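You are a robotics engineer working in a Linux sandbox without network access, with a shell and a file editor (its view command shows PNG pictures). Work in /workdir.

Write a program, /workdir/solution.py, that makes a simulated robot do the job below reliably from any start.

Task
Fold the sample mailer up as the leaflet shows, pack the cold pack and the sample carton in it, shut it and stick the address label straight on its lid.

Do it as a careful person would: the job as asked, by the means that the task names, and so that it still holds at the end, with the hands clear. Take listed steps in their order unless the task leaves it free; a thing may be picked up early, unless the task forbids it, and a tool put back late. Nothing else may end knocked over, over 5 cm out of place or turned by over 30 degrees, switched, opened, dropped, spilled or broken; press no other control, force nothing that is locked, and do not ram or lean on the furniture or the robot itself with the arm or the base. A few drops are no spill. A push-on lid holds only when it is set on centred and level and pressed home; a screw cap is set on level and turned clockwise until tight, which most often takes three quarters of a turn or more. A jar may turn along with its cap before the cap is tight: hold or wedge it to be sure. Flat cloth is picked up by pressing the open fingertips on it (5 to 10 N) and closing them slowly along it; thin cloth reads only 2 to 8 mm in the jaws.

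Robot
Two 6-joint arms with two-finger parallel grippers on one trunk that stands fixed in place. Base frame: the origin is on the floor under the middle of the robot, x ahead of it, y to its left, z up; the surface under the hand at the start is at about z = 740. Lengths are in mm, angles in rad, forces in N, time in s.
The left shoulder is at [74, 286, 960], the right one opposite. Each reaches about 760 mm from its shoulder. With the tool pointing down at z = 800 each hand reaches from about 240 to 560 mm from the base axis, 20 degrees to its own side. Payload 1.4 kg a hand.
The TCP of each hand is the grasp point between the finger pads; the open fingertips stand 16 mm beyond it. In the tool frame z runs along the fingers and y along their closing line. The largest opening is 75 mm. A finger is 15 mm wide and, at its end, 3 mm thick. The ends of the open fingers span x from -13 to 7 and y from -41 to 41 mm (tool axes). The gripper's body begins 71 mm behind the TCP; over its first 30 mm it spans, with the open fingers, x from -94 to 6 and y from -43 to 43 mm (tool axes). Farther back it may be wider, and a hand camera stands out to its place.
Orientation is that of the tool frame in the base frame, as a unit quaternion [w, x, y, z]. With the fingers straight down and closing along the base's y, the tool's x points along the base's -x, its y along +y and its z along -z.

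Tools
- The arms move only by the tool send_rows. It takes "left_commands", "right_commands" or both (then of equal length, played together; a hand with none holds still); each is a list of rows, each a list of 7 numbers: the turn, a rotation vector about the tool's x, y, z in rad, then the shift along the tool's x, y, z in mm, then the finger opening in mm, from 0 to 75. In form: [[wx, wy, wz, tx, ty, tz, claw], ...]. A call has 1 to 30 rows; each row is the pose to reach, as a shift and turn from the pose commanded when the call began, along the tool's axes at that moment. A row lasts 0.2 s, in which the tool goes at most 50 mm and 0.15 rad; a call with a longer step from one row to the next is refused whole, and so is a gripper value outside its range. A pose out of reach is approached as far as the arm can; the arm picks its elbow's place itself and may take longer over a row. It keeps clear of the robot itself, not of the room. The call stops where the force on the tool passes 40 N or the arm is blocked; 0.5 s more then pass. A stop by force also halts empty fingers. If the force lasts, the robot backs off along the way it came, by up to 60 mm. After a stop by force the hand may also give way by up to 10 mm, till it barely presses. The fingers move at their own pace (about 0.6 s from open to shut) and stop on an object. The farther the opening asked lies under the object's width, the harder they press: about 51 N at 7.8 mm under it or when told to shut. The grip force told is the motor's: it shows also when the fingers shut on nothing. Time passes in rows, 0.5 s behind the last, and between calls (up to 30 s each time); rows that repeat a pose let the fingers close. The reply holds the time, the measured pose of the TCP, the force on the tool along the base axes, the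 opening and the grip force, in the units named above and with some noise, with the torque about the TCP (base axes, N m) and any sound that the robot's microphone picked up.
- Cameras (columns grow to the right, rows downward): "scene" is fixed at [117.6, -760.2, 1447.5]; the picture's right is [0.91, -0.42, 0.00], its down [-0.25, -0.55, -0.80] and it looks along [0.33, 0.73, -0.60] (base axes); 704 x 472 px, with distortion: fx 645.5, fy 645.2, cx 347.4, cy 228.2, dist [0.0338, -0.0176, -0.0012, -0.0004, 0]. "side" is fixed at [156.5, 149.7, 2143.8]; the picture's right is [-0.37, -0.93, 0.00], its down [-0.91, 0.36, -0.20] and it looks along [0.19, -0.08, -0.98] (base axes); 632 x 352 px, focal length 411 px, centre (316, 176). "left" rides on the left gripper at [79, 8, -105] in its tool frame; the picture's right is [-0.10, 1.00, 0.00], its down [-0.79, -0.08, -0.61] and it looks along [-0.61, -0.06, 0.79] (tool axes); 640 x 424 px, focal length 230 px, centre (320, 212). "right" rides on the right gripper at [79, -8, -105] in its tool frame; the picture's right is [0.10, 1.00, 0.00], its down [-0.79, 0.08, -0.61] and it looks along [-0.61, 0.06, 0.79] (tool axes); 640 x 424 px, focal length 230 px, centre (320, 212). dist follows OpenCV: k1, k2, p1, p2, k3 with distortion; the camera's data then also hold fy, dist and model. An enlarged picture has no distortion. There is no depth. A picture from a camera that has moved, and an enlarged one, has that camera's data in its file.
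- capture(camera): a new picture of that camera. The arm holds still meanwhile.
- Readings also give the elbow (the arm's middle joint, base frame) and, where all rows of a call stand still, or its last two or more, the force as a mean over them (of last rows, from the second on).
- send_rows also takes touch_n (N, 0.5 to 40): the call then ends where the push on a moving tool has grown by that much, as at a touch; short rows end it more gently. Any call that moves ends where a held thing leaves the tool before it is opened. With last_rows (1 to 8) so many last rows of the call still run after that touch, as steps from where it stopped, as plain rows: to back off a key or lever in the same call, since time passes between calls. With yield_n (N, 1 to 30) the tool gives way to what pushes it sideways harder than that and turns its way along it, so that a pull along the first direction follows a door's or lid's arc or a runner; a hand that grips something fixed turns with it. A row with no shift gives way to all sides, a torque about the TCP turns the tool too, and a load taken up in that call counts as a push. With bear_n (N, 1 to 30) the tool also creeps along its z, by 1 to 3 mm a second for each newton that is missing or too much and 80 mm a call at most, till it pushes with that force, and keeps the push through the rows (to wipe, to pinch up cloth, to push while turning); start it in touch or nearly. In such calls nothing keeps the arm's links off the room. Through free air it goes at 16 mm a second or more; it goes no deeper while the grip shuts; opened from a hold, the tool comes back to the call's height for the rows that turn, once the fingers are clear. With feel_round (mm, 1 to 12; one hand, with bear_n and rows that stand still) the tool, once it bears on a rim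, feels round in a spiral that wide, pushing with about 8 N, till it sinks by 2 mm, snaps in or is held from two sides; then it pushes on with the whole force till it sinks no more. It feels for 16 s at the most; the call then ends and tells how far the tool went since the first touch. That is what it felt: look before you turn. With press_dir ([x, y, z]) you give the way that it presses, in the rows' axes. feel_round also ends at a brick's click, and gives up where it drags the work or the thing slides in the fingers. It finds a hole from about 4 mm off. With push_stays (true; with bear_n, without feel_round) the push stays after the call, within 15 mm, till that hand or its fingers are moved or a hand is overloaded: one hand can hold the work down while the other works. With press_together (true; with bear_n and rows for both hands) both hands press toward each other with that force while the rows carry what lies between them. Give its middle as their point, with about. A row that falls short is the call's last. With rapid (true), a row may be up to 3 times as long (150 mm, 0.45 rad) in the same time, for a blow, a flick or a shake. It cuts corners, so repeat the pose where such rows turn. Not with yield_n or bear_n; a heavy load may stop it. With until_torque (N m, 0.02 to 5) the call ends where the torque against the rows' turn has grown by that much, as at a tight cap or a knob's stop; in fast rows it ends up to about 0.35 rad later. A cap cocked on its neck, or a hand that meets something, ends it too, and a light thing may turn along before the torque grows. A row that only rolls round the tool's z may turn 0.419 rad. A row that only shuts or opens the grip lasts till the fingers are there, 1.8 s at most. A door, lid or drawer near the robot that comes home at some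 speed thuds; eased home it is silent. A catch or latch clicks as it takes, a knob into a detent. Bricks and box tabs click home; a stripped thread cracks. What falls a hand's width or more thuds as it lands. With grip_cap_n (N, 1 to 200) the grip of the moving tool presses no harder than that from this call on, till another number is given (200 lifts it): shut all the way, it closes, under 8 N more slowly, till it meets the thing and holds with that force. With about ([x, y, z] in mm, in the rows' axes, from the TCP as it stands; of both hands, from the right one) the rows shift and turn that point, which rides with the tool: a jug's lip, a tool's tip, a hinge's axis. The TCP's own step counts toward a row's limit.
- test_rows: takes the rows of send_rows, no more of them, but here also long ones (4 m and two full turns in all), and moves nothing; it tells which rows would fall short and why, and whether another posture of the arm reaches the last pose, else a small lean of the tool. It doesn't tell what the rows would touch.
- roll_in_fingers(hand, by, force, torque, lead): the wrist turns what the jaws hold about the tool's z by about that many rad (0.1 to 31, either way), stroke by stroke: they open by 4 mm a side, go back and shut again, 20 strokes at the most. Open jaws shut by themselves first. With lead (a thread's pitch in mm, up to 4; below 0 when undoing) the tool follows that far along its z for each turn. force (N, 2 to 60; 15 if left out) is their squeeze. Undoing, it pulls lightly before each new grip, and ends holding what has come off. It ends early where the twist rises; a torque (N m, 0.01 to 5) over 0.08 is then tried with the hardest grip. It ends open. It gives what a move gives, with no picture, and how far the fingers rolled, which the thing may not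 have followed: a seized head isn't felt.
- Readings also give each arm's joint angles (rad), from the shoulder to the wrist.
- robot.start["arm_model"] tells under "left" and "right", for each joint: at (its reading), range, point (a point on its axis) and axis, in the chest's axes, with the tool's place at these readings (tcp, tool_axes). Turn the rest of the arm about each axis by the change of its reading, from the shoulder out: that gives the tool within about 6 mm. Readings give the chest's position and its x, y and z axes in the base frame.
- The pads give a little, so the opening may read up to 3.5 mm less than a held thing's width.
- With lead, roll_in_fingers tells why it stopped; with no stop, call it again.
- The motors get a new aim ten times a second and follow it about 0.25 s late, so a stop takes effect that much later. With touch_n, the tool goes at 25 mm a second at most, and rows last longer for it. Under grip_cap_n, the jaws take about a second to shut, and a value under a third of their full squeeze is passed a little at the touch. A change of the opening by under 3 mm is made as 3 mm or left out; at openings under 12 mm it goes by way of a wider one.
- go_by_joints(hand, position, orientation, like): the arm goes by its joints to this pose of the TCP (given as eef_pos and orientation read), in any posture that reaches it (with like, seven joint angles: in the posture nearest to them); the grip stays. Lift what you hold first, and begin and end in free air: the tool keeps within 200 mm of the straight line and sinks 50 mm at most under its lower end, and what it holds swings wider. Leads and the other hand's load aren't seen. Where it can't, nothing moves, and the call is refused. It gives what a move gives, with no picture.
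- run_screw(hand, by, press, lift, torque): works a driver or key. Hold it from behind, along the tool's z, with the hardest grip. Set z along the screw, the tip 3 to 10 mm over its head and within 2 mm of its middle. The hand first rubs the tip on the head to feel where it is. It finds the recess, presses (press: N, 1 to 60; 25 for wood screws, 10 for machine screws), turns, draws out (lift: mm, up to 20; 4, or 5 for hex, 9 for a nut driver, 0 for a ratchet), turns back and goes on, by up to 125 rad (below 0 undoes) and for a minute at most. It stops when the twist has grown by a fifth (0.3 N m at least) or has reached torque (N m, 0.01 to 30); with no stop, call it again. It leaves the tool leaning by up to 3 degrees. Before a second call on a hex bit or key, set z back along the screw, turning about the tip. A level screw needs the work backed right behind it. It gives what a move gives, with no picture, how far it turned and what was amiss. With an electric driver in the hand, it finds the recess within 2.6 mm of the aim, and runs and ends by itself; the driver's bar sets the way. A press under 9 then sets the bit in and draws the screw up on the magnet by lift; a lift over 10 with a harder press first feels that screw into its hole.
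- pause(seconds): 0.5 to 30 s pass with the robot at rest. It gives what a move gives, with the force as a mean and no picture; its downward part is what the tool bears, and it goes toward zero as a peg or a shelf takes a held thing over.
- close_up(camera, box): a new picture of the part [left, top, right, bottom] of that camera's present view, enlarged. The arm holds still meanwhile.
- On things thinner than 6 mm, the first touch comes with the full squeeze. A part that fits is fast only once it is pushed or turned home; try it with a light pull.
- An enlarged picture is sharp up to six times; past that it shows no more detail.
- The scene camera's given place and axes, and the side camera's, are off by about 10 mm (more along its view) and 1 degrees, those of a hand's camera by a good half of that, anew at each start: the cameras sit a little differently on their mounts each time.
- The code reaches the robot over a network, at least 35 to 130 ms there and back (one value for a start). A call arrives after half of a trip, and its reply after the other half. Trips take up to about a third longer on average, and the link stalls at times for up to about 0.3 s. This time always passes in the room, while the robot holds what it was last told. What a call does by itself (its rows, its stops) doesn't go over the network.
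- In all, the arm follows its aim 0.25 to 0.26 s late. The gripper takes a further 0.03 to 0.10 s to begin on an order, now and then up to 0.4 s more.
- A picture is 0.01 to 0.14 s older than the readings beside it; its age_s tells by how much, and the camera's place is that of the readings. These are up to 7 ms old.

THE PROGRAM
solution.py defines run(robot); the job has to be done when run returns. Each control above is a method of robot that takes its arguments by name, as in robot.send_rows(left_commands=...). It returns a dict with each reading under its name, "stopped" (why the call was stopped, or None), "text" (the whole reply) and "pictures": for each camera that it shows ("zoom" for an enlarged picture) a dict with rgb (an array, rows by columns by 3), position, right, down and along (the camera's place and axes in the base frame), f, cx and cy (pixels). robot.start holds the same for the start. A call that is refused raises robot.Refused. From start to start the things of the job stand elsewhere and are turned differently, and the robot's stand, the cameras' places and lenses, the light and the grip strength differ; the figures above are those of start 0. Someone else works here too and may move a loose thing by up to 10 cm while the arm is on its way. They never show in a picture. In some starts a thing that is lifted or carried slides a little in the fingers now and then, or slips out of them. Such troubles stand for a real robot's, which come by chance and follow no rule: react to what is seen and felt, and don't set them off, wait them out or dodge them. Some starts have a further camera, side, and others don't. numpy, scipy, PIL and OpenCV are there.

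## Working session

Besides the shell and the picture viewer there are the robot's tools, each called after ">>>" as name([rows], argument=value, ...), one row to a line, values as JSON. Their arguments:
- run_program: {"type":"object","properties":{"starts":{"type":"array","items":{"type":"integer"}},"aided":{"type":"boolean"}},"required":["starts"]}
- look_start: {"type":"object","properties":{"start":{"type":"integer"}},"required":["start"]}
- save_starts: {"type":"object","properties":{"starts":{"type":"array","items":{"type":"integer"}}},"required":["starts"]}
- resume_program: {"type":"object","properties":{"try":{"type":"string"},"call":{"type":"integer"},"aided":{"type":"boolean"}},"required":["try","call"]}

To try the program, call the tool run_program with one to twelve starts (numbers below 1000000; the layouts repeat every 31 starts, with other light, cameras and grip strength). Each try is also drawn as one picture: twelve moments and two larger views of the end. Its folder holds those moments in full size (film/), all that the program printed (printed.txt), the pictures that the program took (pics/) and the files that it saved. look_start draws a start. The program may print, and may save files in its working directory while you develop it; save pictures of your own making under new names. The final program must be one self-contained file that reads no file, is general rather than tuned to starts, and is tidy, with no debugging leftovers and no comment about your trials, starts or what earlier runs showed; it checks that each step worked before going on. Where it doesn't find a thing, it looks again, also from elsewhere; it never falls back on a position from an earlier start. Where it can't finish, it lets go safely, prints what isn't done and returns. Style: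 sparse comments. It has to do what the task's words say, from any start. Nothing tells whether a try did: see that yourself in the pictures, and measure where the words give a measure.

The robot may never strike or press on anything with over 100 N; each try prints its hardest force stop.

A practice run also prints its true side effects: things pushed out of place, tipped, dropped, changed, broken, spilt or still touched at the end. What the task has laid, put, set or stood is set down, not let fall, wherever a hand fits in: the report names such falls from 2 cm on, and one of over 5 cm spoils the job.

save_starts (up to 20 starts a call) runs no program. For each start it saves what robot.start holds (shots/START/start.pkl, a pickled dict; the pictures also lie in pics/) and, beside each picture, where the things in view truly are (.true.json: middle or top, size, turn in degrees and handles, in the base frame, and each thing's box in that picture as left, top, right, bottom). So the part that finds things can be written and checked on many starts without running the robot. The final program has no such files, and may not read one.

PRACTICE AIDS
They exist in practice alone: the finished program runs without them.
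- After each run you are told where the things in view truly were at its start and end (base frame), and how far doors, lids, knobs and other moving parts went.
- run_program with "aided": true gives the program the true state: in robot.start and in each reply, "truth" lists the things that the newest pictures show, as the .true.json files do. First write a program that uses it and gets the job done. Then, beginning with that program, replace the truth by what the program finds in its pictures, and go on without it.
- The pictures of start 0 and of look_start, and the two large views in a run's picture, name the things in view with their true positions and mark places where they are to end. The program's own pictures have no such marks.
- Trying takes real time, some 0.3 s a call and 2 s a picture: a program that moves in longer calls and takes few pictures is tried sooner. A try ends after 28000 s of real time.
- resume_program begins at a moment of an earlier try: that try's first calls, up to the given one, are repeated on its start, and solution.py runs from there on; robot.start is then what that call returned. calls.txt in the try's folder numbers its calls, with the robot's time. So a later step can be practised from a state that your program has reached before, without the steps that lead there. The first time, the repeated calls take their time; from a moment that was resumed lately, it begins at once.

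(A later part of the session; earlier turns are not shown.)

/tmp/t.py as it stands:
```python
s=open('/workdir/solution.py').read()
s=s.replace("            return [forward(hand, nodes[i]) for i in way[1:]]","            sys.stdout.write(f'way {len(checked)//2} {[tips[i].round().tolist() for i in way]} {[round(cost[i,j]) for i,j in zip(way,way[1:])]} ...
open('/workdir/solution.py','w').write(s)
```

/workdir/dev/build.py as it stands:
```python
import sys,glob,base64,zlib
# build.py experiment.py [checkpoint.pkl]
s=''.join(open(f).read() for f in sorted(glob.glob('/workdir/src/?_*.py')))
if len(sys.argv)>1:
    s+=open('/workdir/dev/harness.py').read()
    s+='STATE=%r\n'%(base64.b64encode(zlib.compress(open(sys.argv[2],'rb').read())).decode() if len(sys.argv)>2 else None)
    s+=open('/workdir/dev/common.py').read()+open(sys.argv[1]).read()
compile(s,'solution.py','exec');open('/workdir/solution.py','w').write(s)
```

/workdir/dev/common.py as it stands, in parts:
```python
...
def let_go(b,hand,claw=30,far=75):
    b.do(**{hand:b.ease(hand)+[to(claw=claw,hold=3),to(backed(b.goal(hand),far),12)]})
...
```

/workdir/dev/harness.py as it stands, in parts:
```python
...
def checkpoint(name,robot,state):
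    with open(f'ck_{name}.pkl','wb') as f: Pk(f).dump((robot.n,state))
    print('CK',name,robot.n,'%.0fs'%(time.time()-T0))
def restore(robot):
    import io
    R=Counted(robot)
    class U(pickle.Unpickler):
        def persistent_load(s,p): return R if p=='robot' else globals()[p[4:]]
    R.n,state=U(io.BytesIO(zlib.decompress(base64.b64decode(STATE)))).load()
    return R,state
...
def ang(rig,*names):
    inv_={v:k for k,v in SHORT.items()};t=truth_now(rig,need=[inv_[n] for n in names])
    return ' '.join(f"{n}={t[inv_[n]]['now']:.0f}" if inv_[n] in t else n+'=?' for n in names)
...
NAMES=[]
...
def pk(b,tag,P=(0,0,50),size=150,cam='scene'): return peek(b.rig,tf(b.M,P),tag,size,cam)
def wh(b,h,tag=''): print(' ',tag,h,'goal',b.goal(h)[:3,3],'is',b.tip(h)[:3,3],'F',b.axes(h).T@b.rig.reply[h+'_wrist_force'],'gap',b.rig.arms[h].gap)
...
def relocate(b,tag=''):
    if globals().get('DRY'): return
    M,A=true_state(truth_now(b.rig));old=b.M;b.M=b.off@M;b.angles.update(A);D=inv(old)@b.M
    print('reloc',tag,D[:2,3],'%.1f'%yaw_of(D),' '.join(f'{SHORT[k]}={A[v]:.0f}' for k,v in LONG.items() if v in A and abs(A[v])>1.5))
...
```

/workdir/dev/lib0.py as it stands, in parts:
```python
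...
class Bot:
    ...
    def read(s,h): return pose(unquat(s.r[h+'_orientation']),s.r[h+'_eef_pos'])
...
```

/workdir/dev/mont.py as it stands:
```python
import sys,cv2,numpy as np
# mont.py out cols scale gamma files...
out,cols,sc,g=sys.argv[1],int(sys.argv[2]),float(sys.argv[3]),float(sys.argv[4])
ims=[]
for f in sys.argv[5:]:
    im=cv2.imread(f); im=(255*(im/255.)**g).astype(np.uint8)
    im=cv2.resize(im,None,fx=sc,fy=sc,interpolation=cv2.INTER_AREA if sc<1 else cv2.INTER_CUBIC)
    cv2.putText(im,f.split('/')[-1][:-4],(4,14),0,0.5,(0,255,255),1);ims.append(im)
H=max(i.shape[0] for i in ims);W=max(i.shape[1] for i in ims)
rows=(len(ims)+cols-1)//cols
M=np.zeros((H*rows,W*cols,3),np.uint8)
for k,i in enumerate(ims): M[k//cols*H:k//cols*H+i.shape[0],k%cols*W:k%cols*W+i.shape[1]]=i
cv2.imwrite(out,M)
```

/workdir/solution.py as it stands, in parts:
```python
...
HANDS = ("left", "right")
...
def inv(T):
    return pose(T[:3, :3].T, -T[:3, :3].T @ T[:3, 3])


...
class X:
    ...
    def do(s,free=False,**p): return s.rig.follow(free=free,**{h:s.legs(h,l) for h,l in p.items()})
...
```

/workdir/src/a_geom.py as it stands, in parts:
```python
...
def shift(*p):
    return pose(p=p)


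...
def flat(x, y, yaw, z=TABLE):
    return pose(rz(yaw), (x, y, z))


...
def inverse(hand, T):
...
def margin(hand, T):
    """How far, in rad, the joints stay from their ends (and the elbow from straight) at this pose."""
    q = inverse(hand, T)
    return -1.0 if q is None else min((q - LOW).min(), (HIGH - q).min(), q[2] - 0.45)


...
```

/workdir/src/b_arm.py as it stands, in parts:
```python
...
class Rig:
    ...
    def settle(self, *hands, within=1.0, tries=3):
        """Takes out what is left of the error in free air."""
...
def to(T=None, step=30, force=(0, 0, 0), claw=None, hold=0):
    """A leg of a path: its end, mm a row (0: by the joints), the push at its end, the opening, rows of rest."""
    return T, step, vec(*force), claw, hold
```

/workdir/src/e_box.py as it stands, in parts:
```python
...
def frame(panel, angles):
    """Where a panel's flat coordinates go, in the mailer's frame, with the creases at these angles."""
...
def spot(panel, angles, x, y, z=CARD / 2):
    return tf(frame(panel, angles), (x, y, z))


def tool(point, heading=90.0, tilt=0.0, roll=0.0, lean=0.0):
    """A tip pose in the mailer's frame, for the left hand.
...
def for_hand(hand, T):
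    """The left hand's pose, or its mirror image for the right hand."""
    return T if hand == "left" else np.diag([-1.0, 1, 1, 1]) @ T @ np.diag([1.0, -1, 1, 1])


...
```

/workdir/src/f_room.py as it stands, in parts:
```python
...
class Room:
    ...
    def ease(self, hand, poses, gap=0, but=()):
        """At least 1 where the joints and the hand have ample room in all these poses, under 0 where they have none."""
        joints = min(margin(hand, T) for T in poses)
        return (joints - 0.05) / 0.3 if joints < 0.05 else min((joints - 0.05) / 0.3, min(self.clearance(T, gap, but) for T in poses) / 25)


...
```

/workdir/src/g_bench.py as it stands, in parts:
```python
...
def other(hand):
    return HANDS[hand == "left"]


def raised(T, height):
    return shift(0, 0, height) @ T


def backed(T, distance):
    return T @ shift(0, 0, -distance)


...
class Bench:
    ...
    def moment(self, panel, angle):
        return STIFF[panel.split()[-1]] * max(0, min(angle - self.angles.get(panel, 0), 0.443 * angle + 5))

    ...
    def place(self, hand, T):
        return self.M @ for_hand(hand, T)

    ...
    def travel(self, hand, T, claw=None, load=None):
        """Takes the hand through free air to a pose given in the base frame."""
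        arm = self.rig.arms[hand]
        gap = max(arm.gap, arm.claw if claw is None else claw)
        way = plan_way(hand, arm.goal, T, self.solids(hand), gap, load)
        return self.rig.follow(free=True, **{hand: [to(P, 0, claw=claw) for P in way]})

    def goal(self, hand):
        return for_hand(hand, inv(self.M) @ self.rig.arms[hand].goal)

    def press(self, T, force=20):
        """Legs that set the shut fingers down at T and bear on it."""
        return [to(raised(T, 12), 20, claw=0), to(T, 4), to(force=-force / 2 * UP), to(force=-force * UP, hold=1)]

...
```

```bash
cd /workdir && cat >> dev/common.py <<'E'
def hold_lid(b,hand):
    T=frame('lid',b.angles)@inv(frame('lid',{'back':90}))@tool((-62,59,122),0,70)
    b.travel(hand,b.place(hand,backed(T,95)),40)
    b.do(free=True,**{hand:[to(T,12,hold=1)]});b.do(options={'grip_cap_n':200},**{hand:[to(claw=0,hold=4)]})
def fold_flap(b,hand,panel):
    A=lambda k:{'back':90,panel:k};s=42
    x,y,tilt=(-35,236.8+s,35) if panel=='tuck' else (-76.7-s,180,74)
    def W(k):
        gap=np.interp(k,(80,115,140,172),(75,52,38,8));P=spot(panel,A(k),x,y,0);R=frame(panel,A(k))[:3,:3]
        T=tool(P+(0,gap/2+np.interp(k,(0,60,120),(4,3,0)),0),0,tilt)
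        f=b.moment(panel,k)/s*np.interp(k,(115,140),(1,0))
        return to(T,9,R@(0,0,f),claw=gap)
    T=W(-20)[0]
    b.travel(hand,b.place(hand,backed(T,50)),75);b.do(free=True,**{hand:[to(T,15)]})
    for ks in((0,20,40),(60,80,100),(115,128,140)):
        b.do(brace=other(hand),**{hand:[W(k) for k in ks]});wh(b,hand,ang(b.rig,*NAMES))
    b.do(options={'grip_cap_n':200},**{hand:[W(156),to(W(172)[0],5,claw=0,hold=4)]});wh(b,hand,ang(b.rig,*NAMES))
    def release():
        b.do(**{hand:[to(W(k)[0],12,claw=W(k)[3]) for k in(140,115,90,70)]+[to(backed(W(70)[0],55),20)]})
    return release
E
cat > dev/e36.py <<'E'
def run(robot):
    robot,(rig,b)=restore(robot);NAMES[:]=['LID','TK','LW','RW']
    hold_lid(b,'right');wh(b,'right');relocate(b,'held')
    r=fold_flap(b,'left','tuck');pk(b,'tuck',(0,50,130),130);r();b.angles['tuck']=87;relocate(b,'tuck')
    r=fold_flap(b,'left','left wing');pk(b,'wing',(0,50,130),130);b.angles['left wing']=170
    let_go(b,'right',40,95);relocate(b,'swap')
    r2=fold_flap(b,'right','left wing');r2();r();b.angles['left wing']=b.angles['right wing']=87;relocate(b,'done');pk(b,'done',(0,50,130),130)
    checkpoint('flaps',robot,(rig,b))
E
python3 dev/build.py dev/e36.py runs/057_start16/ck_packed.pkl && python3 /tmp/t.py && python3 dev/dry.py
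```

```text
way 5 [[367.0, -102.0, 890.0], [422.0, -111.0, 965.0], [452.0, -51.0, 894.0]] [185, 157] [28.  22.9]Traceback (most recent call last):
  File "/workdir/dev/dry.py", line 46, in <module>
    G['run'](Fake());say('dry run done; rows',rows[0])
    ~~~~~~~~^^^^^^^^
  File "solution.py", line 1274, in run
    r=fold_flap(b,'left','tuck');pk(b,'tuck',(0,50,130),130);r();b.angles['tuck']=87;relocate(b,'tuck')
  File "solution.py", line 1264, in fold_flap
    b.travel(hand,b.place(hand,backed(T,50)),75);b.do(free=True,**{hand:[to(T,15)]})
    ~~~~~~~~^^^^^^^^^^^^^^^^^^^^^^^^^^^^^^^^^^^^
  File "solution.py", line 990, in travel
    way = plan_way(hand, arm.goal, T, self.solids(hand), gap, load)
  File "solution.py", line 897, in plan_way
    raise Trouble(f"the {hand} hand does not reach {B[:3, 3].round()}")
sol.Trouble: the left hand does not reach [510. 163. 999.]
```

```bash
cd /workdir && sed -i 's/(-35,236.8+s,35)/(-48,236.8+s,64)/' dev/common.py && python3 dev/build.py dev/e36.py runs/057_start16/ck_packed.pkl && python3 /tmp/t.py && python3 dev/dry.py
```

```text
way 5 [[367.0, -102.0, 890.0], [422.0, -111.0, 965.0], [452.0, -51.0, 894.0]] [185, 157] [28.  22.9]
way 3 [[366.0, 301.0, 890.0], [459.0, 330.0, 885.0], [510.0, 192.0, 980.0]] [132, 245] [28.  24.5]
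WARN ['travel:991', 'fold_flap:1264'] 12 {'lmargin': (-0.18, 11)}
WARN ['fold_flap:1264', 'run:1274'] 4 {'lmargin': (-0.08, 0)}
WARN ['release:1269', 'run:1274'] 10 {'lmargin': (0.06, 9)}
way 9 [[454.0, 197.0, 959.0], [230.0, 470.0, 940.0], [511.0, 263.0, 876.0]] [453, 590] [28. 28.]
WARN ['travel:991', 'fold_flap:1264'] 37 {'lmargin': (-0.53, 36)}
WARN ['fold_flap:1264', 'run:1275'] 4 {'lmargin': (-0.43, 0)}
WARN ['fold_flap:1266', 'run:1275'] 6 {'lmargin': (-0.12, 0)}
WARN ['fold_flap:1266', 'run:1275'] 6 {'lmargin': (-0.06, 0)}
way 5 [[452.0, -51.0, 894.0], [437.0, -65.0, 916.0], [507.0, -65.0, 876.0]] [60, 116] [28. 28.]
WARN ['release:1269', 'run:1277'] 10 {'lmargin': (-0.29, 9)}
dry run done; rows 205
```

```bash
cd /workdir && cat > /tmp/s1.py <<'E'
import sys;sys.path.insert(0,'/workdir/dev')
from opt import *
def W(panel,k,x,y,head,tilt,lean=0):
    A={'back':90,panel:k};gap=np.interp(k,(80,115,140,172),(75,52,38,8));P=spot(panel,A,x,y,0)
    T=tool(P,head,tilt,0,lean);return shift(*((gap/2+3)*T[:3,1]))@T
for X0,Y0 in((350,0),(380,0),(400,0),(350,90),(380,90),(400,90),(380,-50)):
    M=flat(X0,Y0,-90);print(X0,Y0)
    for h in HANDS:
        for panel,x,y,tilts in(('tuck',-48,278.8,(55,64,72)),('left wing',-118.7,180,(60,68,74))):
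            if h=='right' and panel=='tuck' and 0: continue
            L=[]
            for head in(0,10,20,30):
                for t in tilts:
                    m=[margin(h,M@for_hand(h,T)) for T in[backed(W(panel,-20,x,y,head,t),40)]+[W(panel,k,x,y,head*np.interp(k,(0,140),(1,0)),t) for k in(-20,40,90,172)]]
                    L.append((round(min(m),2),head,t,round(m[-1],2)))
            print('  ',h,panel,[tuple(map(float,l)) for l in sorted(L,reverse=True)[:1]],'h0',[float(l[0]) for l in L[:3]],'h20',[float(l[0]) for l in L[6:9]])
print(inverse('left',flat(395,100,-90)@W('left wing',-20,-118.7,180,0,74)).round(2).tolist())
E
python3 /tmp/s1.py
```

```text
350 0
   left tuck [(0.66, 30.0, 55.0, 0.66)] h0 [0.53, 0.45, 0.31] h20 [0.66, 0.5, 0.37]
   left left wing [(0.59, 30.0, 60.0, 0.59)] h0 [0.49, 0.35, 0.25] h20 [0.59, 0.45, 0.36]
   right tuck [(0.66, 30.0, 55.0, 0.66)] h0 [0.53, 0.45, 0.31] h20 [0.66, 0.5, 0.37]
   right left wing [(0.59, 30.0, 60.0, 0.59)] h0 [0.49, 0.35, 0.25] h20 [0.59, 0.45, 0.36]
380 0
   left tuck [(0.65, 30.0, 55.0, 0.65)] h0 [0.44, 0.45, 0.3] h20 [0.65, 0.49, 0.36]
   left left wing [(0.57, 30.0, 60.0, 0.57)] h0 [0.49, 0.35, 0.25] h20 [0.57, 0.44, 0.35]
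   right tuck [(0.65, 30.0, 55.0, 0.65)] h0 [0.44, 0.45, 0.3] h20 [0.65, 0.49, 0.36]
   right left wing [(0.57, 30.0, 60.0, 0.57)] h0 [0.49, 0.35, 0.25] h20 [0.57, 0.44, 0.35]
400 0
   left tuck [(0.64, 30.0, 55.0, 0.64)] h0 [0.35, 0.44, 0.3] h20 [0.64, 0.48, 0.35]
   left left wing [(0.57, 30.0, 60.0, 0.57)] h0 [0.49, 0.35, 0.25] h20 [0.57, 0.43, 0.34]
   right tuck [(0.64, 30.0, 55.0, 0.64)] h0 [0.35, 0.44, 0.3] h20 [0.64, 0.48, 0.35]
   right left wing [(0.57, 30.0, 60.0, 0.57)] h0 [0.49, 0.35, 0.25] h20 [0.57, 0.43, 0.34]
350 90
   left tuck [(0.58, 30.0, 55.0, 0.58)] h0 [0.2, 0.17, 0.07] h20 [0.58, 0.42, 0.28]
   left left wing [(0.5, 30.0, 60.0, 0.5)] h0 [0.13, -0.07, -0.28] h20 [0.5, 0.35, 0.24]
   right tuck [(0.77, 30.0, 55.0, 0.77)] h0 [0.7, 0.55, 0.43] h20 [0.77, 0.64, 0.53]
   right left wing [(0.71, 30.0, 60.0, 0.71)] h0 [0.54, 0.4, 0.29] h20 [0.71, 0.6, 0.53]
380 90
   left tuck [(0.58, 30.0, 55.0, 0.58)] h0 [0.11, 0.09, -0.0] h20 [0.58, 0.42, 0.28]
   left left wing [(0.5, 30.0, 60.0, 0.5)] h0 [0.13, -0.04, -0.24] h20 [0.5, 0.35, 0.25]
   right tuck [(0.75, 30.0, 55.0, 0.75)] h0 [0.6, 0.53, 0.41] h20 [0.75, 0.61, 0.51]
   right left wing [(0.69, 30.0, 60.0, 0.69)] h0 [0.53, 0.39, 0.29] h20 [0.69, 0.58, 0.5]
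400 90
   left tuck [(0.58, 30.0, 55.0, 0.58)] h0 [0.03, 0.02, -0.07] h20 [0.58, 0.42, 0.28]
   left left wing [(0.5, 30.0, 60.0, 0.5)] h0 [0.06, -0.11, -0.32] h20 [0.5, 0.35, 0.25]
   right tuck [(0.73, 30.0, 55.0, 0.73)] h0 [0.41, 0.53, 0.4] h20 [0.73, 0.6, 0.49]
   right left wing [(0.67, 30.0, 60.0, 0.67)] h0 [0.53, 0.39, 0.29] h20 [0.67, 0.56, 0.49]
380 -50
   left tuck [(0.7, 30.0, 55.0, 0.7)] h0 [0.56, 0.49, 0.35] h20 [0.7, 0.56, 0.44]
   left left wing [(0.64, 30.0, 60.0, 0.64)] h0 [0.51, 0.36, 0.25] h20 [0.64, 0.52, 0.43]
   right tuck [(0.6, 30.0, 55.0, 0.6)] h0 [0.27, 0.32, 0.28] h20 [0.6, 0.44, 0.3]
   right left wing [(0.52, 30.0, 60.0, 0.52)] h0 [0.32, 0.16, -0.02] h20 [0.52, 0.38, 0.27]
[-0.17, 1.07, 1.01, 1.6, 0.33, -2.14]
```

```bash
cd /workdir && python3 - <<'E'
s=open('/workdir/dev/common.py').read()
s=s.replace("T=tool(P+(0,gap/2+np.interp(k,(0,60,120),(4,3,0)),0),0,tilt)","T=tool(P,np.interp(k,(40,140),(20,0)),tilt);T=shift(*((gap/2+np.interp(k,(0,60,120),(7,3,0)))*T[:3,1]))@T")
s=s.replace("T=W(-20)[0]\n    b.travel","T=W(-28)[0]\n    b.travel").replace("180,74)","180,70)")
open('/workdir/dev/common.py','w').write(s)
E
python3 dev/build.py dev/e36.py runs/057_start16/ck_packed.pkl && python3 dev/dry.py
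```

```text
dry run done; rows 179
```

>>> resume_program(try="057_start16", call=314, aided=true)

```text
start 16: the program ran to its end; ended at 571 s after 46 calls; force stops 0; side effects: none; picture: runs/058_start16/film.png
truly, at the start (base frame, mm): sample mailer middle [441.0, 112.0, 741.0], turned -89.0 degrees; cold pack middle [543.0, 429.0, 749.0], turned 109.0 degrees; sample mailer inside top [445.0, 112.0, 743.0], turned -89.0 degrees; sample carton middle [361.0, 412.0, 749.0], turned 177.0 degrees; address label middle [485.0, -301.0, 816.0], turned -54.0 degrees; sample mailer right front ear middle [355.0, -1.0, 741.0], turned to -0.0 degrees (shut 90.0, open 0.0); sample mailer left front ear middle [349.0, 221.0, 741.0], turned to -0.0 degrees (shut 90.0, open 0.0); sample mailer left inner wall middle [437.0, 301.0, 741.0], turned to 0.0 degrees (shut 90.0, open 0.0); sample mailer left wall top middle [437.0, 267.0, 741.0], turned to 0.0 degrees (shut 90.0, open 0.0); sample mailer left outer wall middle [438.0, 232.0, 741.0], turned to -0.0 degrees (shut 90.0, open 0.0); sample mailer front wall middle [351.0, 110.0, 741.0], turned to 0.0 degrees (shut 90.0, open 0.0); sample mailer right wall top middle [445.0, -43.0, 741.0], turned to 0.0 degrees (shut 90.0, open 0.0); sample mailer right outer wall middle [444.0, -8.0, 741.0], turned to -0.0 degrees (shut 90.0, open 0.0); sample mailer right inner wall middle [446.0, -77.0, 741.0], turned to 0.0 degrees (shut 90.0, open 0.0); sample mailer left back ear middle [528.0, 225.0, 741.0], turned to 0.0 degrees (shut 90.0, open 0.0); sample mailer right back ear middle [533.0, 3.0, 741.0], turned to 0.0 degrees (shut 90.0, open 0.0)
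truly, at the end (base frame, mm): sample mailer middle [401.0, 91.0, 741.0], turned -87.0 degrees; cold pack middle [404.0, 57.0, 752.0], turned -176.0 degrees; sample mailer inside top [405.0, 91.0, 743.0], turned -87.0 degrees; sample carton middle [405.0, 120.0, 752.0], turned -177.0 degrees; address label middle [485.0, -301.0, 816.0], turned -54.0 degrees; sample mailer right lid wing middle [442.0, 9.0, 863.0], turned to 73.6 degrees (shut 90.0, open 0.0); sample mailer left lid wing middle [435.0, 164.0, 863.0], turned to 103.6 degrees (shut 90.0, open 0.0); sample mailer right wall top middle [404.0, 6.0, 804.0], turned to 93.6 degrees (shut 90.0, open 0.0); sample mailer left wall top middle [397.0, 176.0, 805.0], turned to 89.6 degrees (shut 90.0, open 0.0); sample mailer left back ear middle [430.0, 178.0, 772.0], turned to 89.5 degrees (shut 90.0, open 0.0); sample mailer right outer wall middle [405.0, 3.0, 773.0], turned to 89.6 degrees (shut 90.0, open 0.0); sample mailer left outer wall middle [397.0, 180.0, 773.0], turned to 89.6 degrees (shut 90.0, open 0.0); sample mailer right inner wall middle [404.0, 10.0, 773.0], turned to 85.7 degrees (shut 90.0, open 0.0); sample mailer left inner wall middle [397.0, 173.0, 774.0], turned to 89.7 degrees (shut 90.0, open 0.0); sample mailer left front ear middle [364.0, 175.0, 772.0], turned to 89.5 degrees (shut 90.0, open 0.0); sample mailer lid middle [460.0, 94.0, 862.0], turned to -0.6 degrees (shut 90.0, open 0.0)
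truly, parts that move: sample mailer right front ear turns from 90 (shut) to 0 (open) degrees: -0 at the start, -0 to -0 on the way, -0 at the end; sample mailer left front ear turns from 90 (shut) to 0 (open) degrees: -0 at the start, -0 to 89.5 on the way, 89.5 at the end; sample mailer left inner wall turns from 90 (shut) to 0 (open) degrees: 0 at the start, 0 to 89.7 on the way, 89.7 at the end; sample mailer left wall top turns from 90 (shut) to 0 (open) degrees: 0 at the start, 0 to 89.7 on the way, 89.6 at the end; sample mailer left outer wall turns from 90 (shut) to 0 (open) degrees: -0 at the start, -0 to 89.6 on the way, 89.6 at the end; sample mailer front wall turns from 90 (shut) to 0 (open) degrees: 0 at the start, 0 to 89.4 on the way, 89.4 at the end; sample mailer right wall top turns from 90 (shut) to 0 (open) degrees: 0 at the start, 0 to 94.9 on the way, 93.6 at the end; sample mailer right outer wall turns from 90 (shut) to 0 (open) degrees: -0 at the start, -0 to 89.6 on the way, 89.6 at the end
   right goal [-62.   60.8 122. ] is [-59.6  60.9 124.2] F [-1.1 -2.4  0.3] gap 2.0
reloc held [-1.4 -0.2] -0.4 FW=89 BW=90 LO=90 LT=90 RO=90 RT=94 RI=86
  LID=0 TK=17 LW=-1 RW=-0 left goal [-62.3  72.3 212.2] is [-66.8  86.5 220.7] F [-1.1  6.8  3.5] gap 74.5
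  LID=-0 TK=111 LW=-1 RW=-0 left goal [-52.4  49.  173.2] is [-52.6  45.6 168.3] F [ 0.6 -2.9  2.7] gap 62.4
  LID=-1 TK=134 LW=-1 RW=-0 left goal [-48.   50.  147.8] is [-47.2  45.3 152.7] F [ 0.2 -2.6  2.7] gap 39.4
  LID=2 TK=160 LW=-1 RW=0 left goal [-48.   55.8 137.7] is [-47.1  51.7 151.8] F [-2.1 -5.   6.4] gap 12.9
tuck ([390.0, 106.0, 744.0], -90.0, 2) BW=90 LBE=90 LT=90 LI=90 RO=90 RT=94 RI=86 LID=2 LW=-1 RW=0 TK=160
reloc tuck [-2.2 -2.9] 0.9 FW=89 BW=89 TK=88 LBE=90 LT=90 RO=90 RT=94 RI=86
  LID=-1 TK=88 LW=36 RW=0 left goal [-124.    72.3  122.4] is [-125.5   73.8  121.4] F [-2.2  3.2 -0.2] gap 74.9
  LID=-1 TK=88 LW=110 RW=0 left goal [-75.2  49.  122.4] is [-70.3  46.9 124.7] F [-0.6 -2.9 -0.2] gap 61.6
  LID=-1 TK=87 LW=140 RW=0 left goal [-45.4  50.  122.4] is [-48.1  51.2 124.7] F [-1.3 -2.   1.1] gap 37.8
  LID=-1 TK=79 LW=172 RW=1 left goal [-35.3  55.8 122.4] is [-43.   60.1 124.9] F [-6.5 -2.1  2.8] gap 6.2
wing ([392.0, 102.0, 742.0], -89.0, 0) BW=90 LBE=90 LT=90 LI=90 RO=90 RT=94 RI=86 LID=-1 LW=172 RW=1 TK=79
reloc swap [14.5  4.7] 2.3 BW=90 TK=79 LBE=90 LO=90 LT=90 LI=90 LW=172 RO=90 RT=94
  LID=0 TK=79 LW=172 RW=25 right goal [-124.    72.3  122.4] is [-132.9   84.6  125.4] F [-2.1  3.8 -0.6] gap 74.9
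  LID=0 TK=79 LW=172 RW=100 right goal [-75.2  49.  122.4] is [-82.9  54.3 119.1] F [-2.9 -2.2  1. ] gap 61.6
  LID=0 TK=79 LW=172 RW=140 right goal [-45.4  50.  122.4] is [-51.1  51.2 120.3] F [-2.3 -2.7  0.8] gap 37.8
  LID=-0 TK=79 LW=172 RW=172 right goal [-35.3  55.8 122.4] is [-46.2  58.2 120.1] F [-8.8 -4.5  2.9] gap 6.2
reloc done [0.7 5.1] 0.3 BW=90 TK=79 LBE=90 LO=90 LT=90 LI=90 LW=104 RO=90 RT=94 RI=86 RW=74
done ([401.0, 91.0, 741.0], -87.0, 0) LBE=90 LO=90 LT=90 LI=90 RO=90 RT=94 RI=86 LID=-1 LW=104 RW=74 TK=79
CK flaps 360 188s
```

```bash
cd /workdir && python3 dev/mont.py /tmp/m.png 2 0.75 0.8 runs/058_start16/v0*.jpg
```

```text
(no output)
```

View /tmp/m.png

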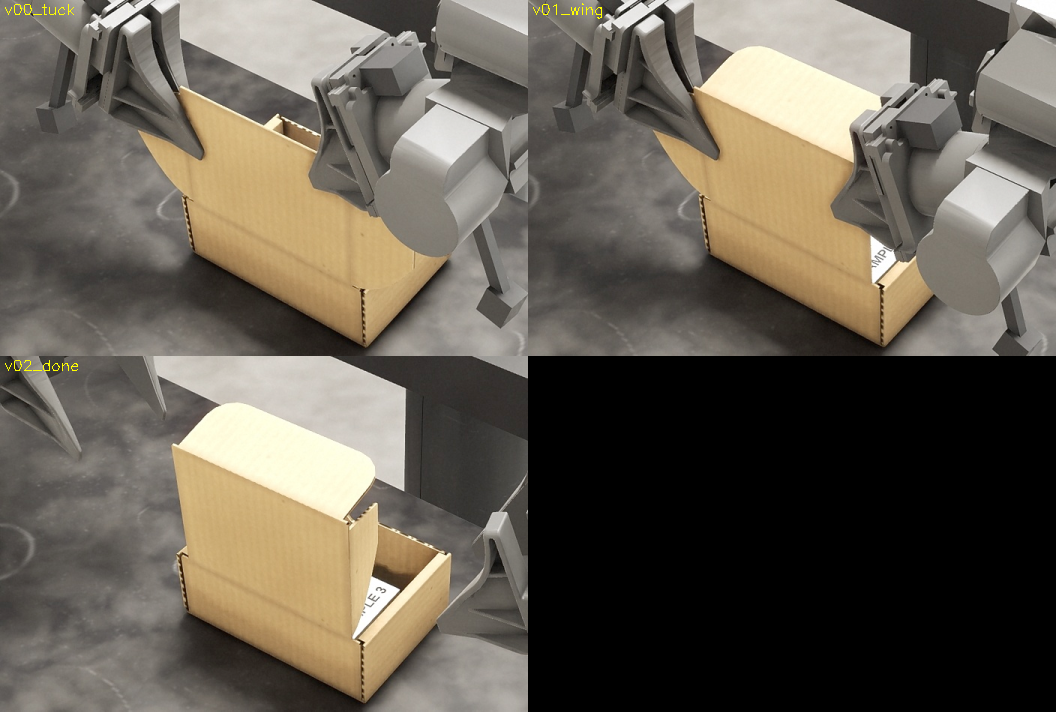

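```bash
cd /workdir && cat >> dev/common.py <<'E'
def shut_lid(b,hand):
    def W(k,push=1):
        r=np.interp(k,(0,30,45,52,61,70,80,90),(96,84,64,54,48,50,66,70));P=spot('lid',{'back':90,'lid':k},-10,122.2+r,0)
        gap=np.interp(k,(25,40,50,60,66,72),(75,66,60,60,66,75));f=push*b.moment('lid',k)/r
        return to(tool(P-(0,gap/2,0),0,8),7,f*frame('lid',{'back':90,'lid':k})[:3,2],claw=gap)
    T=W(-8)[0]
    b.travel(hand,b.place(hand,backed(T,50)),75);b.do(free=True,**{hand:[to(T,12)]})
    for ks in((0,10,20),(30,40),(46,52),(57,61),(66,72),(80,88)):
        b.do(**{hand:[W(k) for k in ks]});wh(b,hand);M=b.M;relocate(b);b.M=M;b.angles['lid']=0
        if ks[-1] in(52,61): pk(b,'lid',(0,0,90),110)
    b.do(**{hand:[to(force=(0,0,-10),hold=2)]});wh(b,hand);relocate(b)
    b.do(**{hand:b.ease(hand)+[to(raised(b.goal(hand),30),15)]});relocate(b);pk(b,'let',(0,0,60),110)
    T=tool((-10,-42,66),0,8)
    b.do(**{hand:[to(raised(T,30),15,claw=0)]+b.press(T,12)});wh(b,hand);relocate(b)
    b.do(**{hand:[to(force=(0,0,-22),hold=2)]});wh(b,hand);relocate(b)
    b.do(**{hand:b.ease(hand)+[to(raised(T,60),15)]});relocate(b);pk(b,'shut',(0,0,60),110)
E
cat > dev/e37.py <<'E'
def run(robot):
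    robot,(rig,b)=restore(robot)
    b.travel('right',b.place('right',tool((-200,-30,170),0,10,60,10)))
    shut_lid(b,'left')
    checkpoint('shut',robot,(rig,b))
E
python3 dev/build.py dev/e37.py runs/058_start16/ck_flaps.pkl && python3 dev/dry.py
```

```text
dry run done; rows 89
```

>>> resume_program(try="058_start16", call=360, aided=true)

```text
start 16: the program ran to its end; ended at 601 s after 29 calls; force stops 0; side effects: parcel front is still touched; parcel lid is still touched; parcel left side is still touched; parcel flap is still touched; picture: runs/059_start16/film.png
truly, at the start (base frame, mm): sample mailer middle [441.0, 112.0, 741.0], turned -89.0 degrees; cold pack middle [543.0, 429.0, 749.0], turned 109.0 degrees; sample mailer inside top [445.0, 112.0, 743.0], turned -89.0 degrees; sample carton middle [361.0, 412.0, 749.0], turned 177.0 degrees; address label middle [485.0, -301.0, 816.0], turned -54.0 degrees; sample mailer right front ear middle [355.0, -1.0, 741.0], turned to -0.0 degrees (shut 90.0, open 0.0); sample mailer left front ear middle [349.0, 221.0, 741.0], turned to -0.0 degrees (shut 90.0, open 0.0); sample mailer left inner wall middle [437.0, 301.0, 741.0], turned to 0.0 degrees (shut 90.0, open 0.0); sample mailer left wall top middle [437.0, 267.0, 741.0], turned to 0.0 degrees (shut 90.0, open 0.0); sample mailer left outer wall middle [438.0, 232.0, 741.0], turned to -0.0 degrees (shut 90.0, open 0.0); sample mailer front wall middle [351.0, 110.0, 741.0], turned to 0.0 degrees (shut 90.0, open 0.0); sample mailer right wall top middle [445.0, -43.0, 741.0], turned to 0.0 degrees (shut 90.0, open 0.0); sample mailer right outer wall middle [444.0, -8.0, 741.0], turned to -0.0 degrees (shut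 90.0, open 0.0); sample mailer right inner wall middle [446.0, -77.0, 741.0], turned to 0.0 degrees (shut 90.0, open 0.0); sample mailer left back ear middle [528.0, 225.0, 741.0], turned to 0.0 degrees (shut 90.0, open 0.0); sample mailer right back ear middle [533.0, 3.0, 741.0], turned to 0.0 degrees (shut 90.0, open 0.0)
truly, at the end (base frame, mm): sample mailer middle [250.0, 70.0, 757.0], turned -78.0 degrees; cold pack middle [251.0, 36.0, 766.0], turned -173.0 degrees; sample mailer inside top [254.0, 70.0, 759.0], turned -78.0 degrees; sample carton middle [246.0, 100.0, 769.0], turned -170.0 degrees; address label middle [485.0, -301.0, 816.0], turned -54.0 degrees; sample mailer lid middle [288.0, 77.0, 889.0], turned to -11.8 degrees (shut 90.0, open 0.0); sample mailer left lid wing middle [251.0, 142.0, 889.0], turned to 103.1 degrees (shut 90.0, open 0.0); sample mailer tuck flap middle [258.0, 70.0, 944.0], turned to 91.2 degrees (shut 90.0, open 0.0); sample mailer back wall middle [298.0, 80.0, 802.0], turned to 90.5 degrees (shut 90.0, open 0.0); sample mailer right lid wing middle [283.0, -10.0, 888.0], turned to 74.0 degrees (shut 90.0, open 0.0); sample mailer left wall top middle [218.0, 150.0, 818.0], turned to 89.4 degrees (shut 90.0, open 0.0); sample mailer left back ear middle [256.0, 158.0, 794.0], turned to 89.5 degrees (shut 90.0, open 0.0); sample mailer left inner wall middle [226.0, 148.0, 788.0], turned to 89.9 degrees (shut 90.0, open 0.0); sample mailer right wall top middle [253.0, -17.0, 817.0], turned to 93.4 degrees (shut 90.0, open 0.0); sample mailer left outer wall middle [224.0, 155.0, 788.0], turned to 89.6 degrees (shut 90.0, open 0.0); sample mailer right inner wall middle [259.0, -12.0, 787.0], turned to 85.9 degrees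 (shut 90.0, open 0.0)
truly, parts that move: sample mailer right front ear turns from 90 (shut) to 0 (open) degrees: -0 at the start, -0 to -0 on the way, -0 at the end; sample mailer left front ear turns from 90 (shut) to 0 (open) degrees: -0 at the start, -0 to -0 on the way, -0 at the end; sample mailer left inner wall turns from 90 (shut) to 0 (open) degrees: 0 at the start, 0 to 89.9 on the way, 89.9 at the end; sample mailer left wall top turns from 90 (shut) to 0 (open) degrees: 0 at the start, 0 to 89.7 on the way, 89.4 at the end; sample mailer left outer wall turns from 90 (shut) to 0 (open) degrees: -0 at the start, -0 to 89.6 on the way, 89.6 at the end; sample mailer front wall turns from 90 (shut) to 0 (open) degrees: 0 at the start, 0 to 89.5 on the way, 89.5 at the end; sample mailer right wall top turns from 90 (shut) to 0 (open) degrees: 0 at the start, 0 to 93.7 on the way, 93.4 at the end; sample mailer right outer wall turns from 90 (shut) to 0 (open) degrees: -0 at the start, -0 to 89.6 on the way, 89.6 at the end
   left goal [-10.   -7.3 147.7] is [-12.1   1.1 150. ] F [1.2 3.  0.4] gap 74.9
reloc  [-0.1 -2.9] 0.4 FW=90 BW=91 LID=10 TK=79 LBE=90 LO=90 LT=90 LI=90 LW=103 RT=94 RW=74
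   left goal [-10.  -18.4 119.6] is [-13.7  -8.9 122.9] F [-1.1  0.9  3.1] gap 66.3
reloc  [ -0.3 -23.5] 2.7 FW=90 BW=91 LID=8 TK=79 LBE=90 LO=90 LT=90 LI=90 LW=103 RT=94 RW=74
   left goal [-10.  -12.7  98.9] is [-13.4  -5.5 100. ] F [1.5 1.8 3.1] gap 59.7
reloc  [  0.4 -29.6] 3.0 FW=90 BW=91 LID=5 TK=84 LBE=90 LO=90 LT=90 LI=90 LW=103 RT=94 RW=74
lid ([371.0, 89.0, 741.0], -84.0, 0) FW=90 BW=91 LBE=90 LO=90 LT=90 LI=90 RT=94 LID=5 LW=103 RW=74 TK=84
   left goal [-10.  -12.8  89. ] is [-13.3  -5.4  98.1] F [ 0.7  1.  11.7] gap 60.1
reloc  [  0.4 -29.6] 3.0 FW=90 BW=91 LID=5 TK=86 LBE=90 LO=90 LT=90 LI=90 LW=103 RT=94 RW=74
lid ([371.0, 89.0, 741.0], -84.0, 0) FW=90 BW=91 LBE=90 LO=90 LT=90 LI=90 RT=94 LID=5 LW=103 RW=74 TK=86
   left goal [-10.  -28.7  82.3] is [-11.  -14.6  96. ] F [1.3 2.6 7.3] gap 74.9
reloc  [  0.4 -29.6] 3.0 FW=90 BW=91 LID=7 TK=90 LBE=90 LO=90 LT=90 LI=90 LW=103 RT=94 RW=74
   left goal [-10.  -47.6  68.3] is [-12.  -17.4  92.7] F [-1.1 -1.2 18. ] gap 74.9
reloc  [  0.4 -29.6] 3.0 FW=90 BW=91 LID=11 TK=93 LBE=90 LO=90 LT=90 LI=90 LW=103 RT=94 RW=74
   left goal [-10.  -47.6  68.3] is [-12.7 -17.5  90.9] F [-1.9 -2.9 23.2] gap 74.9
reloc  [  0.4 -29.6] 3.0 FW=90 BW=91 LID=12 TK=104 LBE=90 LO=90 LT=90 LI=90 LW=103 RT=94 RW=74
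reloc  [ -1.8 -28. ] 3.6 FW=90 BW=91 LID=4 TK=88 LBE=90 LO=90 LT=90 LI=90 LW=103 RT=94 RW=74
let ([343.0, 88.0, 741.0], -81.0, 0) FW=90 BW=91 LBE=90 LO=90 LT=90 LI=90 RT=94 LID=4 LW=103 RW=74 TK=88
   left goal [-10. -42.  66.] is [-10.6  -3.   91.2] F [-8.2  1.6 25.5] gap 51.5
reloc  [  2.5 -58.3] 2.3 BW=91 LID=-7 TK=107 LBE=90 LO=90 LT=90 LI=90 LW=103 RT=94 RI=86 RW=74
   left goal [-11.8  16.8  66. ] is [-12.6  67.5  86.9] F [-7.7  2.8 29.7] gap 51.1
reloc  [ 0.6 -1.1] 0.4 BW=91 LID=-13 TK=115 LBE=90 LO=90 LT=90 LI=90 LW=103 RT=94 RI=86 RW=74
reloc  [ -0.5 -38.3] 2.2 BW=90 LID=-12 TK=91 LBE=90 LO=90 LT=89 LI=90 LW=103 RT=93 RI=86 RW=74
shut ([250.0, 70.0, 757.0], -78.0, 14) BW=90 LBE=90 LO=90 LT=89 LI=90 RT=93 RI=86 LID=-12 LW=103 RW=74 TK=91
CK shut 389 162s
```

```bash
cd /workdir && python3 - <<'E'
s=open('/workdir/dev/common.py').read()
s=s.replace("""        b.do(**{hand:[to(W(k)[0],12,claw=W(k)[3]) for k in(140,115,90,70)]+[to(backed(W(70)[0],55),20)]})""",
"""        b.do(**{hand:[to(W(156)[0],6,claw=22,hold=2),to(W(140)[0],6,claw=38,hold=1)]});wh(b,hand,ang(b.rig,*NAMES))
        b.do(**{hand:[to(W(k)[0],6,claw=W(k)[3]) for k in(128,115,102)]});wh(b,hand,ang(b.rig,*NAMES))
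        b.do(**{hand:[to(W(k)[0],6,claw=W(k)[3]) for k in(90,70)]});wh(b,hand,ang(b.rig,*NAMES))
        b.do(**{hand:[to(backed(W(70)[0],55),20)]});wh(b,hand,ang(b.rig,*NAMES))""").replace("180,70)","174,70)")
s=s.replace("    T=W(-8)[0]\n","    H=tool((-86,-25,66),0,38,90);o=other(hand);b.travel(o,b.place(o,raised(H,40)),0);b.do(free=True,**{o:[to(raised(H,8),10)]});b.rig.settle(o);b.do(**{o:[to(H,4),to(force=(0,0,-6)),to(force=(0,0,-12),hold=1)]});wh(b,o)\n    T=W(-8)[0]\n")
s=s.replace("        b.do(**{hand:[W(k) for k in ks]});wh(b,hand);M=b.M","        b.do(brace=o,**{hand:[W(k) for k in ks]});wh(b,hand);M=b.M")
s=s.replace("        if ks[-1] in(52,61)","        if ks[-1]>=40 and not globals().get('DRY') and float(ang(b.rig,'LID')[4:])<ks[-1]-22: pk(b,'jam',(0,0,90),110);return\n        if ks[-1] in(52,61)")
open('/workdir/dev/common.py','w').write(s)
s=open('/workdir/dev/e36.py').read()
s=s.replace("pk(b,'tuck',(0,50,130),130);","").replace("pk(b,'wing',(0,50,130),130);","").replace(";pk(b,'done',(0,50,130),130)","")
s+="    shut_lid(b,'left');checkpoint('shut',robot,(rig,b))\n"
open('/workdir/dev/e36.py','w').write(s)
E
python3 dev/build.py dev/e36.py runs/057_start16/ck_packed.pkl && python3 dev/dry.py
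```

```text
WARN ['shut_lid:1283', 'run:1300'] 2 {'hands': (32.0, 1)}
WARN ['shut_lid:1283', 'run:1300'] 3 {'hands': (30.0, 2)}
WARN ['shut_lid:1283', 'run:1300'] 5 {'hands': (27.0, 1)}
WARN ['shut_lid:1286', 'run:1300'] 4 {'hands': (28.0, 0)}
WARN ['shut_lid:1287', 'run:1300'] 6 {'hands': (28.0, 0)}
WARN ['shut_lid:1289', 'run:1300'] 10 {'hands': (28.0, 3)}
WARN ['shut_lid:1290', 'run:1300'] 4 {'hands': (28.0, 0)}
WARN ['shut_lid:1291', 'run:1300'] 8 {'hands': (28.0, 0)}
dry run done; rows 311
```

>>> resume_program(try="057_start16", call=314, aided=true)

```text
start 16: the program ran to its end; ended at 601 s after 73 calls; force stops 0; side effects: parcel lid is still touched; parcel flap is still touched; parcel right roll is still touched; picture: runs/060_start16/film.png
truly, at the start (base frame, mm): sample mailer middle [441.0, 112.0, 741.0], turned -89.0 degrees; cold pack middle [543.0, 429.0, 749.0], turned 109.0 degrees; sample mailer inside top [445.0, 112.0, 743.0], turned -89.0 degrees; sample carton middle [361.0, 412.0, 749.0], turned 177.0 degrees; address label middle [485.0, -301.0, 816.0], turned -54.0 degrees; sample mailer right front ear middle [355.0, -1.0, 741.0], turned to -0.0 degrees (shut 90.0, open 0.0); sample mailer left front ear middle [349.0, 221.0, 741.0], turned to -0.0 degrees (shut 90.0, open 0.0); sample mailer left inner wall middle [437.0, 301.0, 741.0], turned to 0.0 degrees (shut 90.0, open 0.0); sample mailer left wall top middle [437.0, 267.0, 741.0], turned to 0.0 degrees (shut 90.0, open 0.0); sample mailer left outer wall middle [438.0, 232.0, 741.0], turned to -0.0 degrees (shut 90.0, open 0.0); sample mailer front wall middle [351.0, 110.0, 741.0], turned to 0.0 degrees (shut 90.0, open 0.0); sample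 mailer right wall top middle [445.0, -43.0, 741.0], turned to 0.0 degrees (shut 90.0, open 0.0); sample mailer right outer wall middle [444.0, -8.0, 741.0], turned to -0.0 degrees (shut 90.0, open 0.0); sample mailer right inner wall middle [446.0, -77.0, 741.0], turned to 0.0 degrees (shut 90.0, open 0.0); sample mailer left back ear middle [528.0, 225.0, 741.0], turned to 0.0 degrees (shut 90.0, open 0.0); sample mailer right back ear middle [533.0, 3.0, 741.0], turned to 0.0 degrees (shut 90.0, open 0.0)
truly, at the end (base frame, mm): sample mailer middle [392.0, 91.0, 741.0], turned -89.0 degrees; cold pack middle [394.0, 57.0, 752.0], turned -177.0 degrees; sample mailer inside top [396.0, 91.0, 743.0], turned -89.0 degrees; sample carton middle [397.0, 120.0, 752.0], turned -178.0 degrees; address label middle [485.0, -301.0, 816.0], turned -54.0 degrees; sample mailer tuck flap middle [387.0, 91.0, 904.0], turned to 89.4 degrees (shut 90.0, open 0.0); sample mailer right wall top middle [394.0, 7.0, 804.0], turned to 93.7 degrees (shut 90.0, open 0.0); sample mailer lid middle [431.0, 92.0, 859.0], turned to 17.4 degrees (shut 90.0, open 0.0); sample mailer right outer wall middle [394.0, 3.0, 773.0], turned to 90.4 degrees (shut 90.0, open 0.0); sample mailer right inner wall middle [394.0, 10.0, 773.0], turned to 85.7 degrees (shut 90.0, open 0.0); sample mailer right lid wing middle [411.0, 16.0, 852.0], turned to 93.2 degrees (shut 90.0, open 0.0); sample mailer left lid wing middle [408.0, 163.0, 852.0], turned to 103.4 degrees (shut 90.0, open 0.0); sample mailer left wall top middle [390.0, 176.0, 805.0], turned to 89.6 degrees (shut 90.0, open 0.0); sample mailer front wall middle [333.0, 90.0, 773.0], turned to 89.5 degrees (shut 90.0, open 0.0); sample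 mailer back wall middle [450.0, 92.0, 773.0], turned to 91.2 degrees (shut 90.0, open 0.0); sample mailer left inner wall middle [390.0, 172.0, 774.0], turned to 89.7 degrees (shut 90.0, open 0.0)
truly, parts that move: sample mailer right front ear turns from 90 (shut) to 0 (open) degrees: -0 at the start, -0 to -0 on the way, -0 at the end; sample mailer left front ear turns from 90 (shut) to 0 (open) degrees: -0 at the start, -0 to -0 on the way, -0 at the end; sample mailer left inner wall turns from 90 (shut) to 0 (open) degrees: 0 at the start, 0 to 89.7 on the way, 89.7 at the end; sample mailer left wall top turns from 90 (shut) to 0 (open) degrees: 0 at the start, 0 to 89.7 on the way, 89.6 at the end; sample mailer left outer wall turns from 90 (shut) to 0 (open) degrees: -0 at the start, -0 to 89.6 on the way, 89.6 at the end; sample mailer front wall turns from 90 (shut) to 0 (open) degrees: 0 at the start, 0 to 89.5 on the way, 89.5 at the end; sample mailer right wall top turns from 90 (shut) to 0 (open) degrees: 0 at the start, 0 to 93.7 on the way, 93.7 at the end; sample mailer right outer wall turns from 90 (shut) to 0 (open) degrees: -0 at the start, -0 to 90.4 on the way, 90.4 at the end
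0 left goal [-124.    72.3  116.3] is [-124.6   73.9  115.6] F [-2.6  3.5 -1.3] gap 74.9
  LID=-1 TK=88 LW=111 RW=0 left goal [-75.2  49.  116.3] is [-68.9  46.1 119.2] F [-0.7 -2.   0.4] gap 62.0
  LID=-1 TK=88 LW=140 RW=0 left goal [-45.4  50.  116.3] is [-45.8  51.1 119.4] F [-0.3 -3.1  0.2] gap 37.8
  LID=-1 TK=82 LW=172 RW=1 left goal [-35.3  55.8 116.3] is [-41.4  58.6 119.1] F [-5.1 -2.4  1.9] gap 6.6
reloc swap [12.2  1.1] 1.8 BW=90 TK=80 LO=90 LT=90 LI=90 LW=172 RO=90 RT=94 RI=86
  LID=0 TK=80 LW=172 RW=29 right goal [-124.    72.3  116.4] is [-131.3   81.9  118.4] F [-1.8  3.2  0. ] gap 74.9
  LID=0 TK=80 LW=172 RW=102 right goal [-75.2  49.  116.4] is [-78.6  48.7 113. ] F [-2.7 -3.3  0. ] gap 61.6
  LID=0 TK=80 LW=172 RW=140 right goal [-45.4  50.  116.4] is [-49.7  52.1 112.9] F [-2.6 -2.8  1.1] gap 37.8
  LID=-0 TK=80 LW=172 RW=172 right goal [-35.3  55.8 116.4] is [-46.1  56.5 113.1] F [-8.6 -3.8  3.2] gap 6.6
  LID=-0 TK=80 LW=172 RW=142 right goal [-45.4  50.  116.4] is [-47.3  51.  115.1] F [ 0.2  1.6 -2.3] gap 37.4
  LID=-0 TK=80 LW=172 RW=110 right goal [-73.4  48.5 116.4] is [-72.4  48.5 116.5] F [ 0.5  1.9 -1.3] gap 60.8
  LID=-0 TK=80 LW=172 RW=93 right goal [-102.    58.8  116.4] is [-100.4   58.2  117.4] F [ 1.1  1.6 -0.5] gap 74.9
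  LID=-0 TK=80 LW=172 RW=93 right goal [-152.2   46.3  135.2] is [-151.2   50.   138.8] F [ 0.9  1.8 -0.4] gap 74.9
  LID=-0 TK=80 LW=135 RW=93 left goal [-45.4  50.  116.4] is [-46.   48.1 116.4] F [ 1.5 -2.6  0.5] gap 37.4
  LID=-0 TK=80 LW=104 RW=93 left goal [-73.4  48.5 116.4] is [-73.6  49.2 115.8] F [-1.   2.3 -0.9] gap 60.5
  LID=-0 TK=80 LW=104 RW=93 left goal [-102.    58.8  116.4] is [-101.6   60.2  115.7] F [-0.7  1.9 -0.7] gap 74.5
  LID=-0 TK=80 LW=104 RW=93 left goal [-152.2   46.3  135.2] is [-154.3   47.1  135.7] F [ 2.  -1.4  0.4] gap 74.5
reloc done [ 3.  -0.1] -0.7 BW=90 TK=80 LO=90 LT=90 LI=90 LW=104 RO=90 RT=94 RI=86 RW=93
CK flaps 376 131s
   right goal [-86. -25.  66.] is [-86.4 -25.   63.2] F [-1.3  0.6 14.6] gap 0.0
   left goal [-10.   -7.3 147.7] is [-11.3   4.1 151.4] F [0.9 3.9 2.3] gap 74.9
reloc  [-0.1  0.1] -0.1 FW=90 BW=91 LID=10 TK=80 LT=90 LI=90 LW=103 RO=90 RT=94 RI=86 RW=93
   left goal [-10.  -18.4 119.6] is [-10.9   1.  131.2] F [-1.   2.5  5.1] gap 66.7
reloc  [-0.1  0.1] -0.1 FW=90 BW=91 LID=17 TK=89 LT=90 LI=90 LW=103 RO=90 RT=94 RI=86 RW=93
jam ([392.0, 91.0, 741.0], -89.0, 0) FW=90 BW=91 LT=90 LI=90 RO=90 RT=94 RI=86 LID=17 LW=103 RW=93 TK=89
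CK shut 387 153s
```

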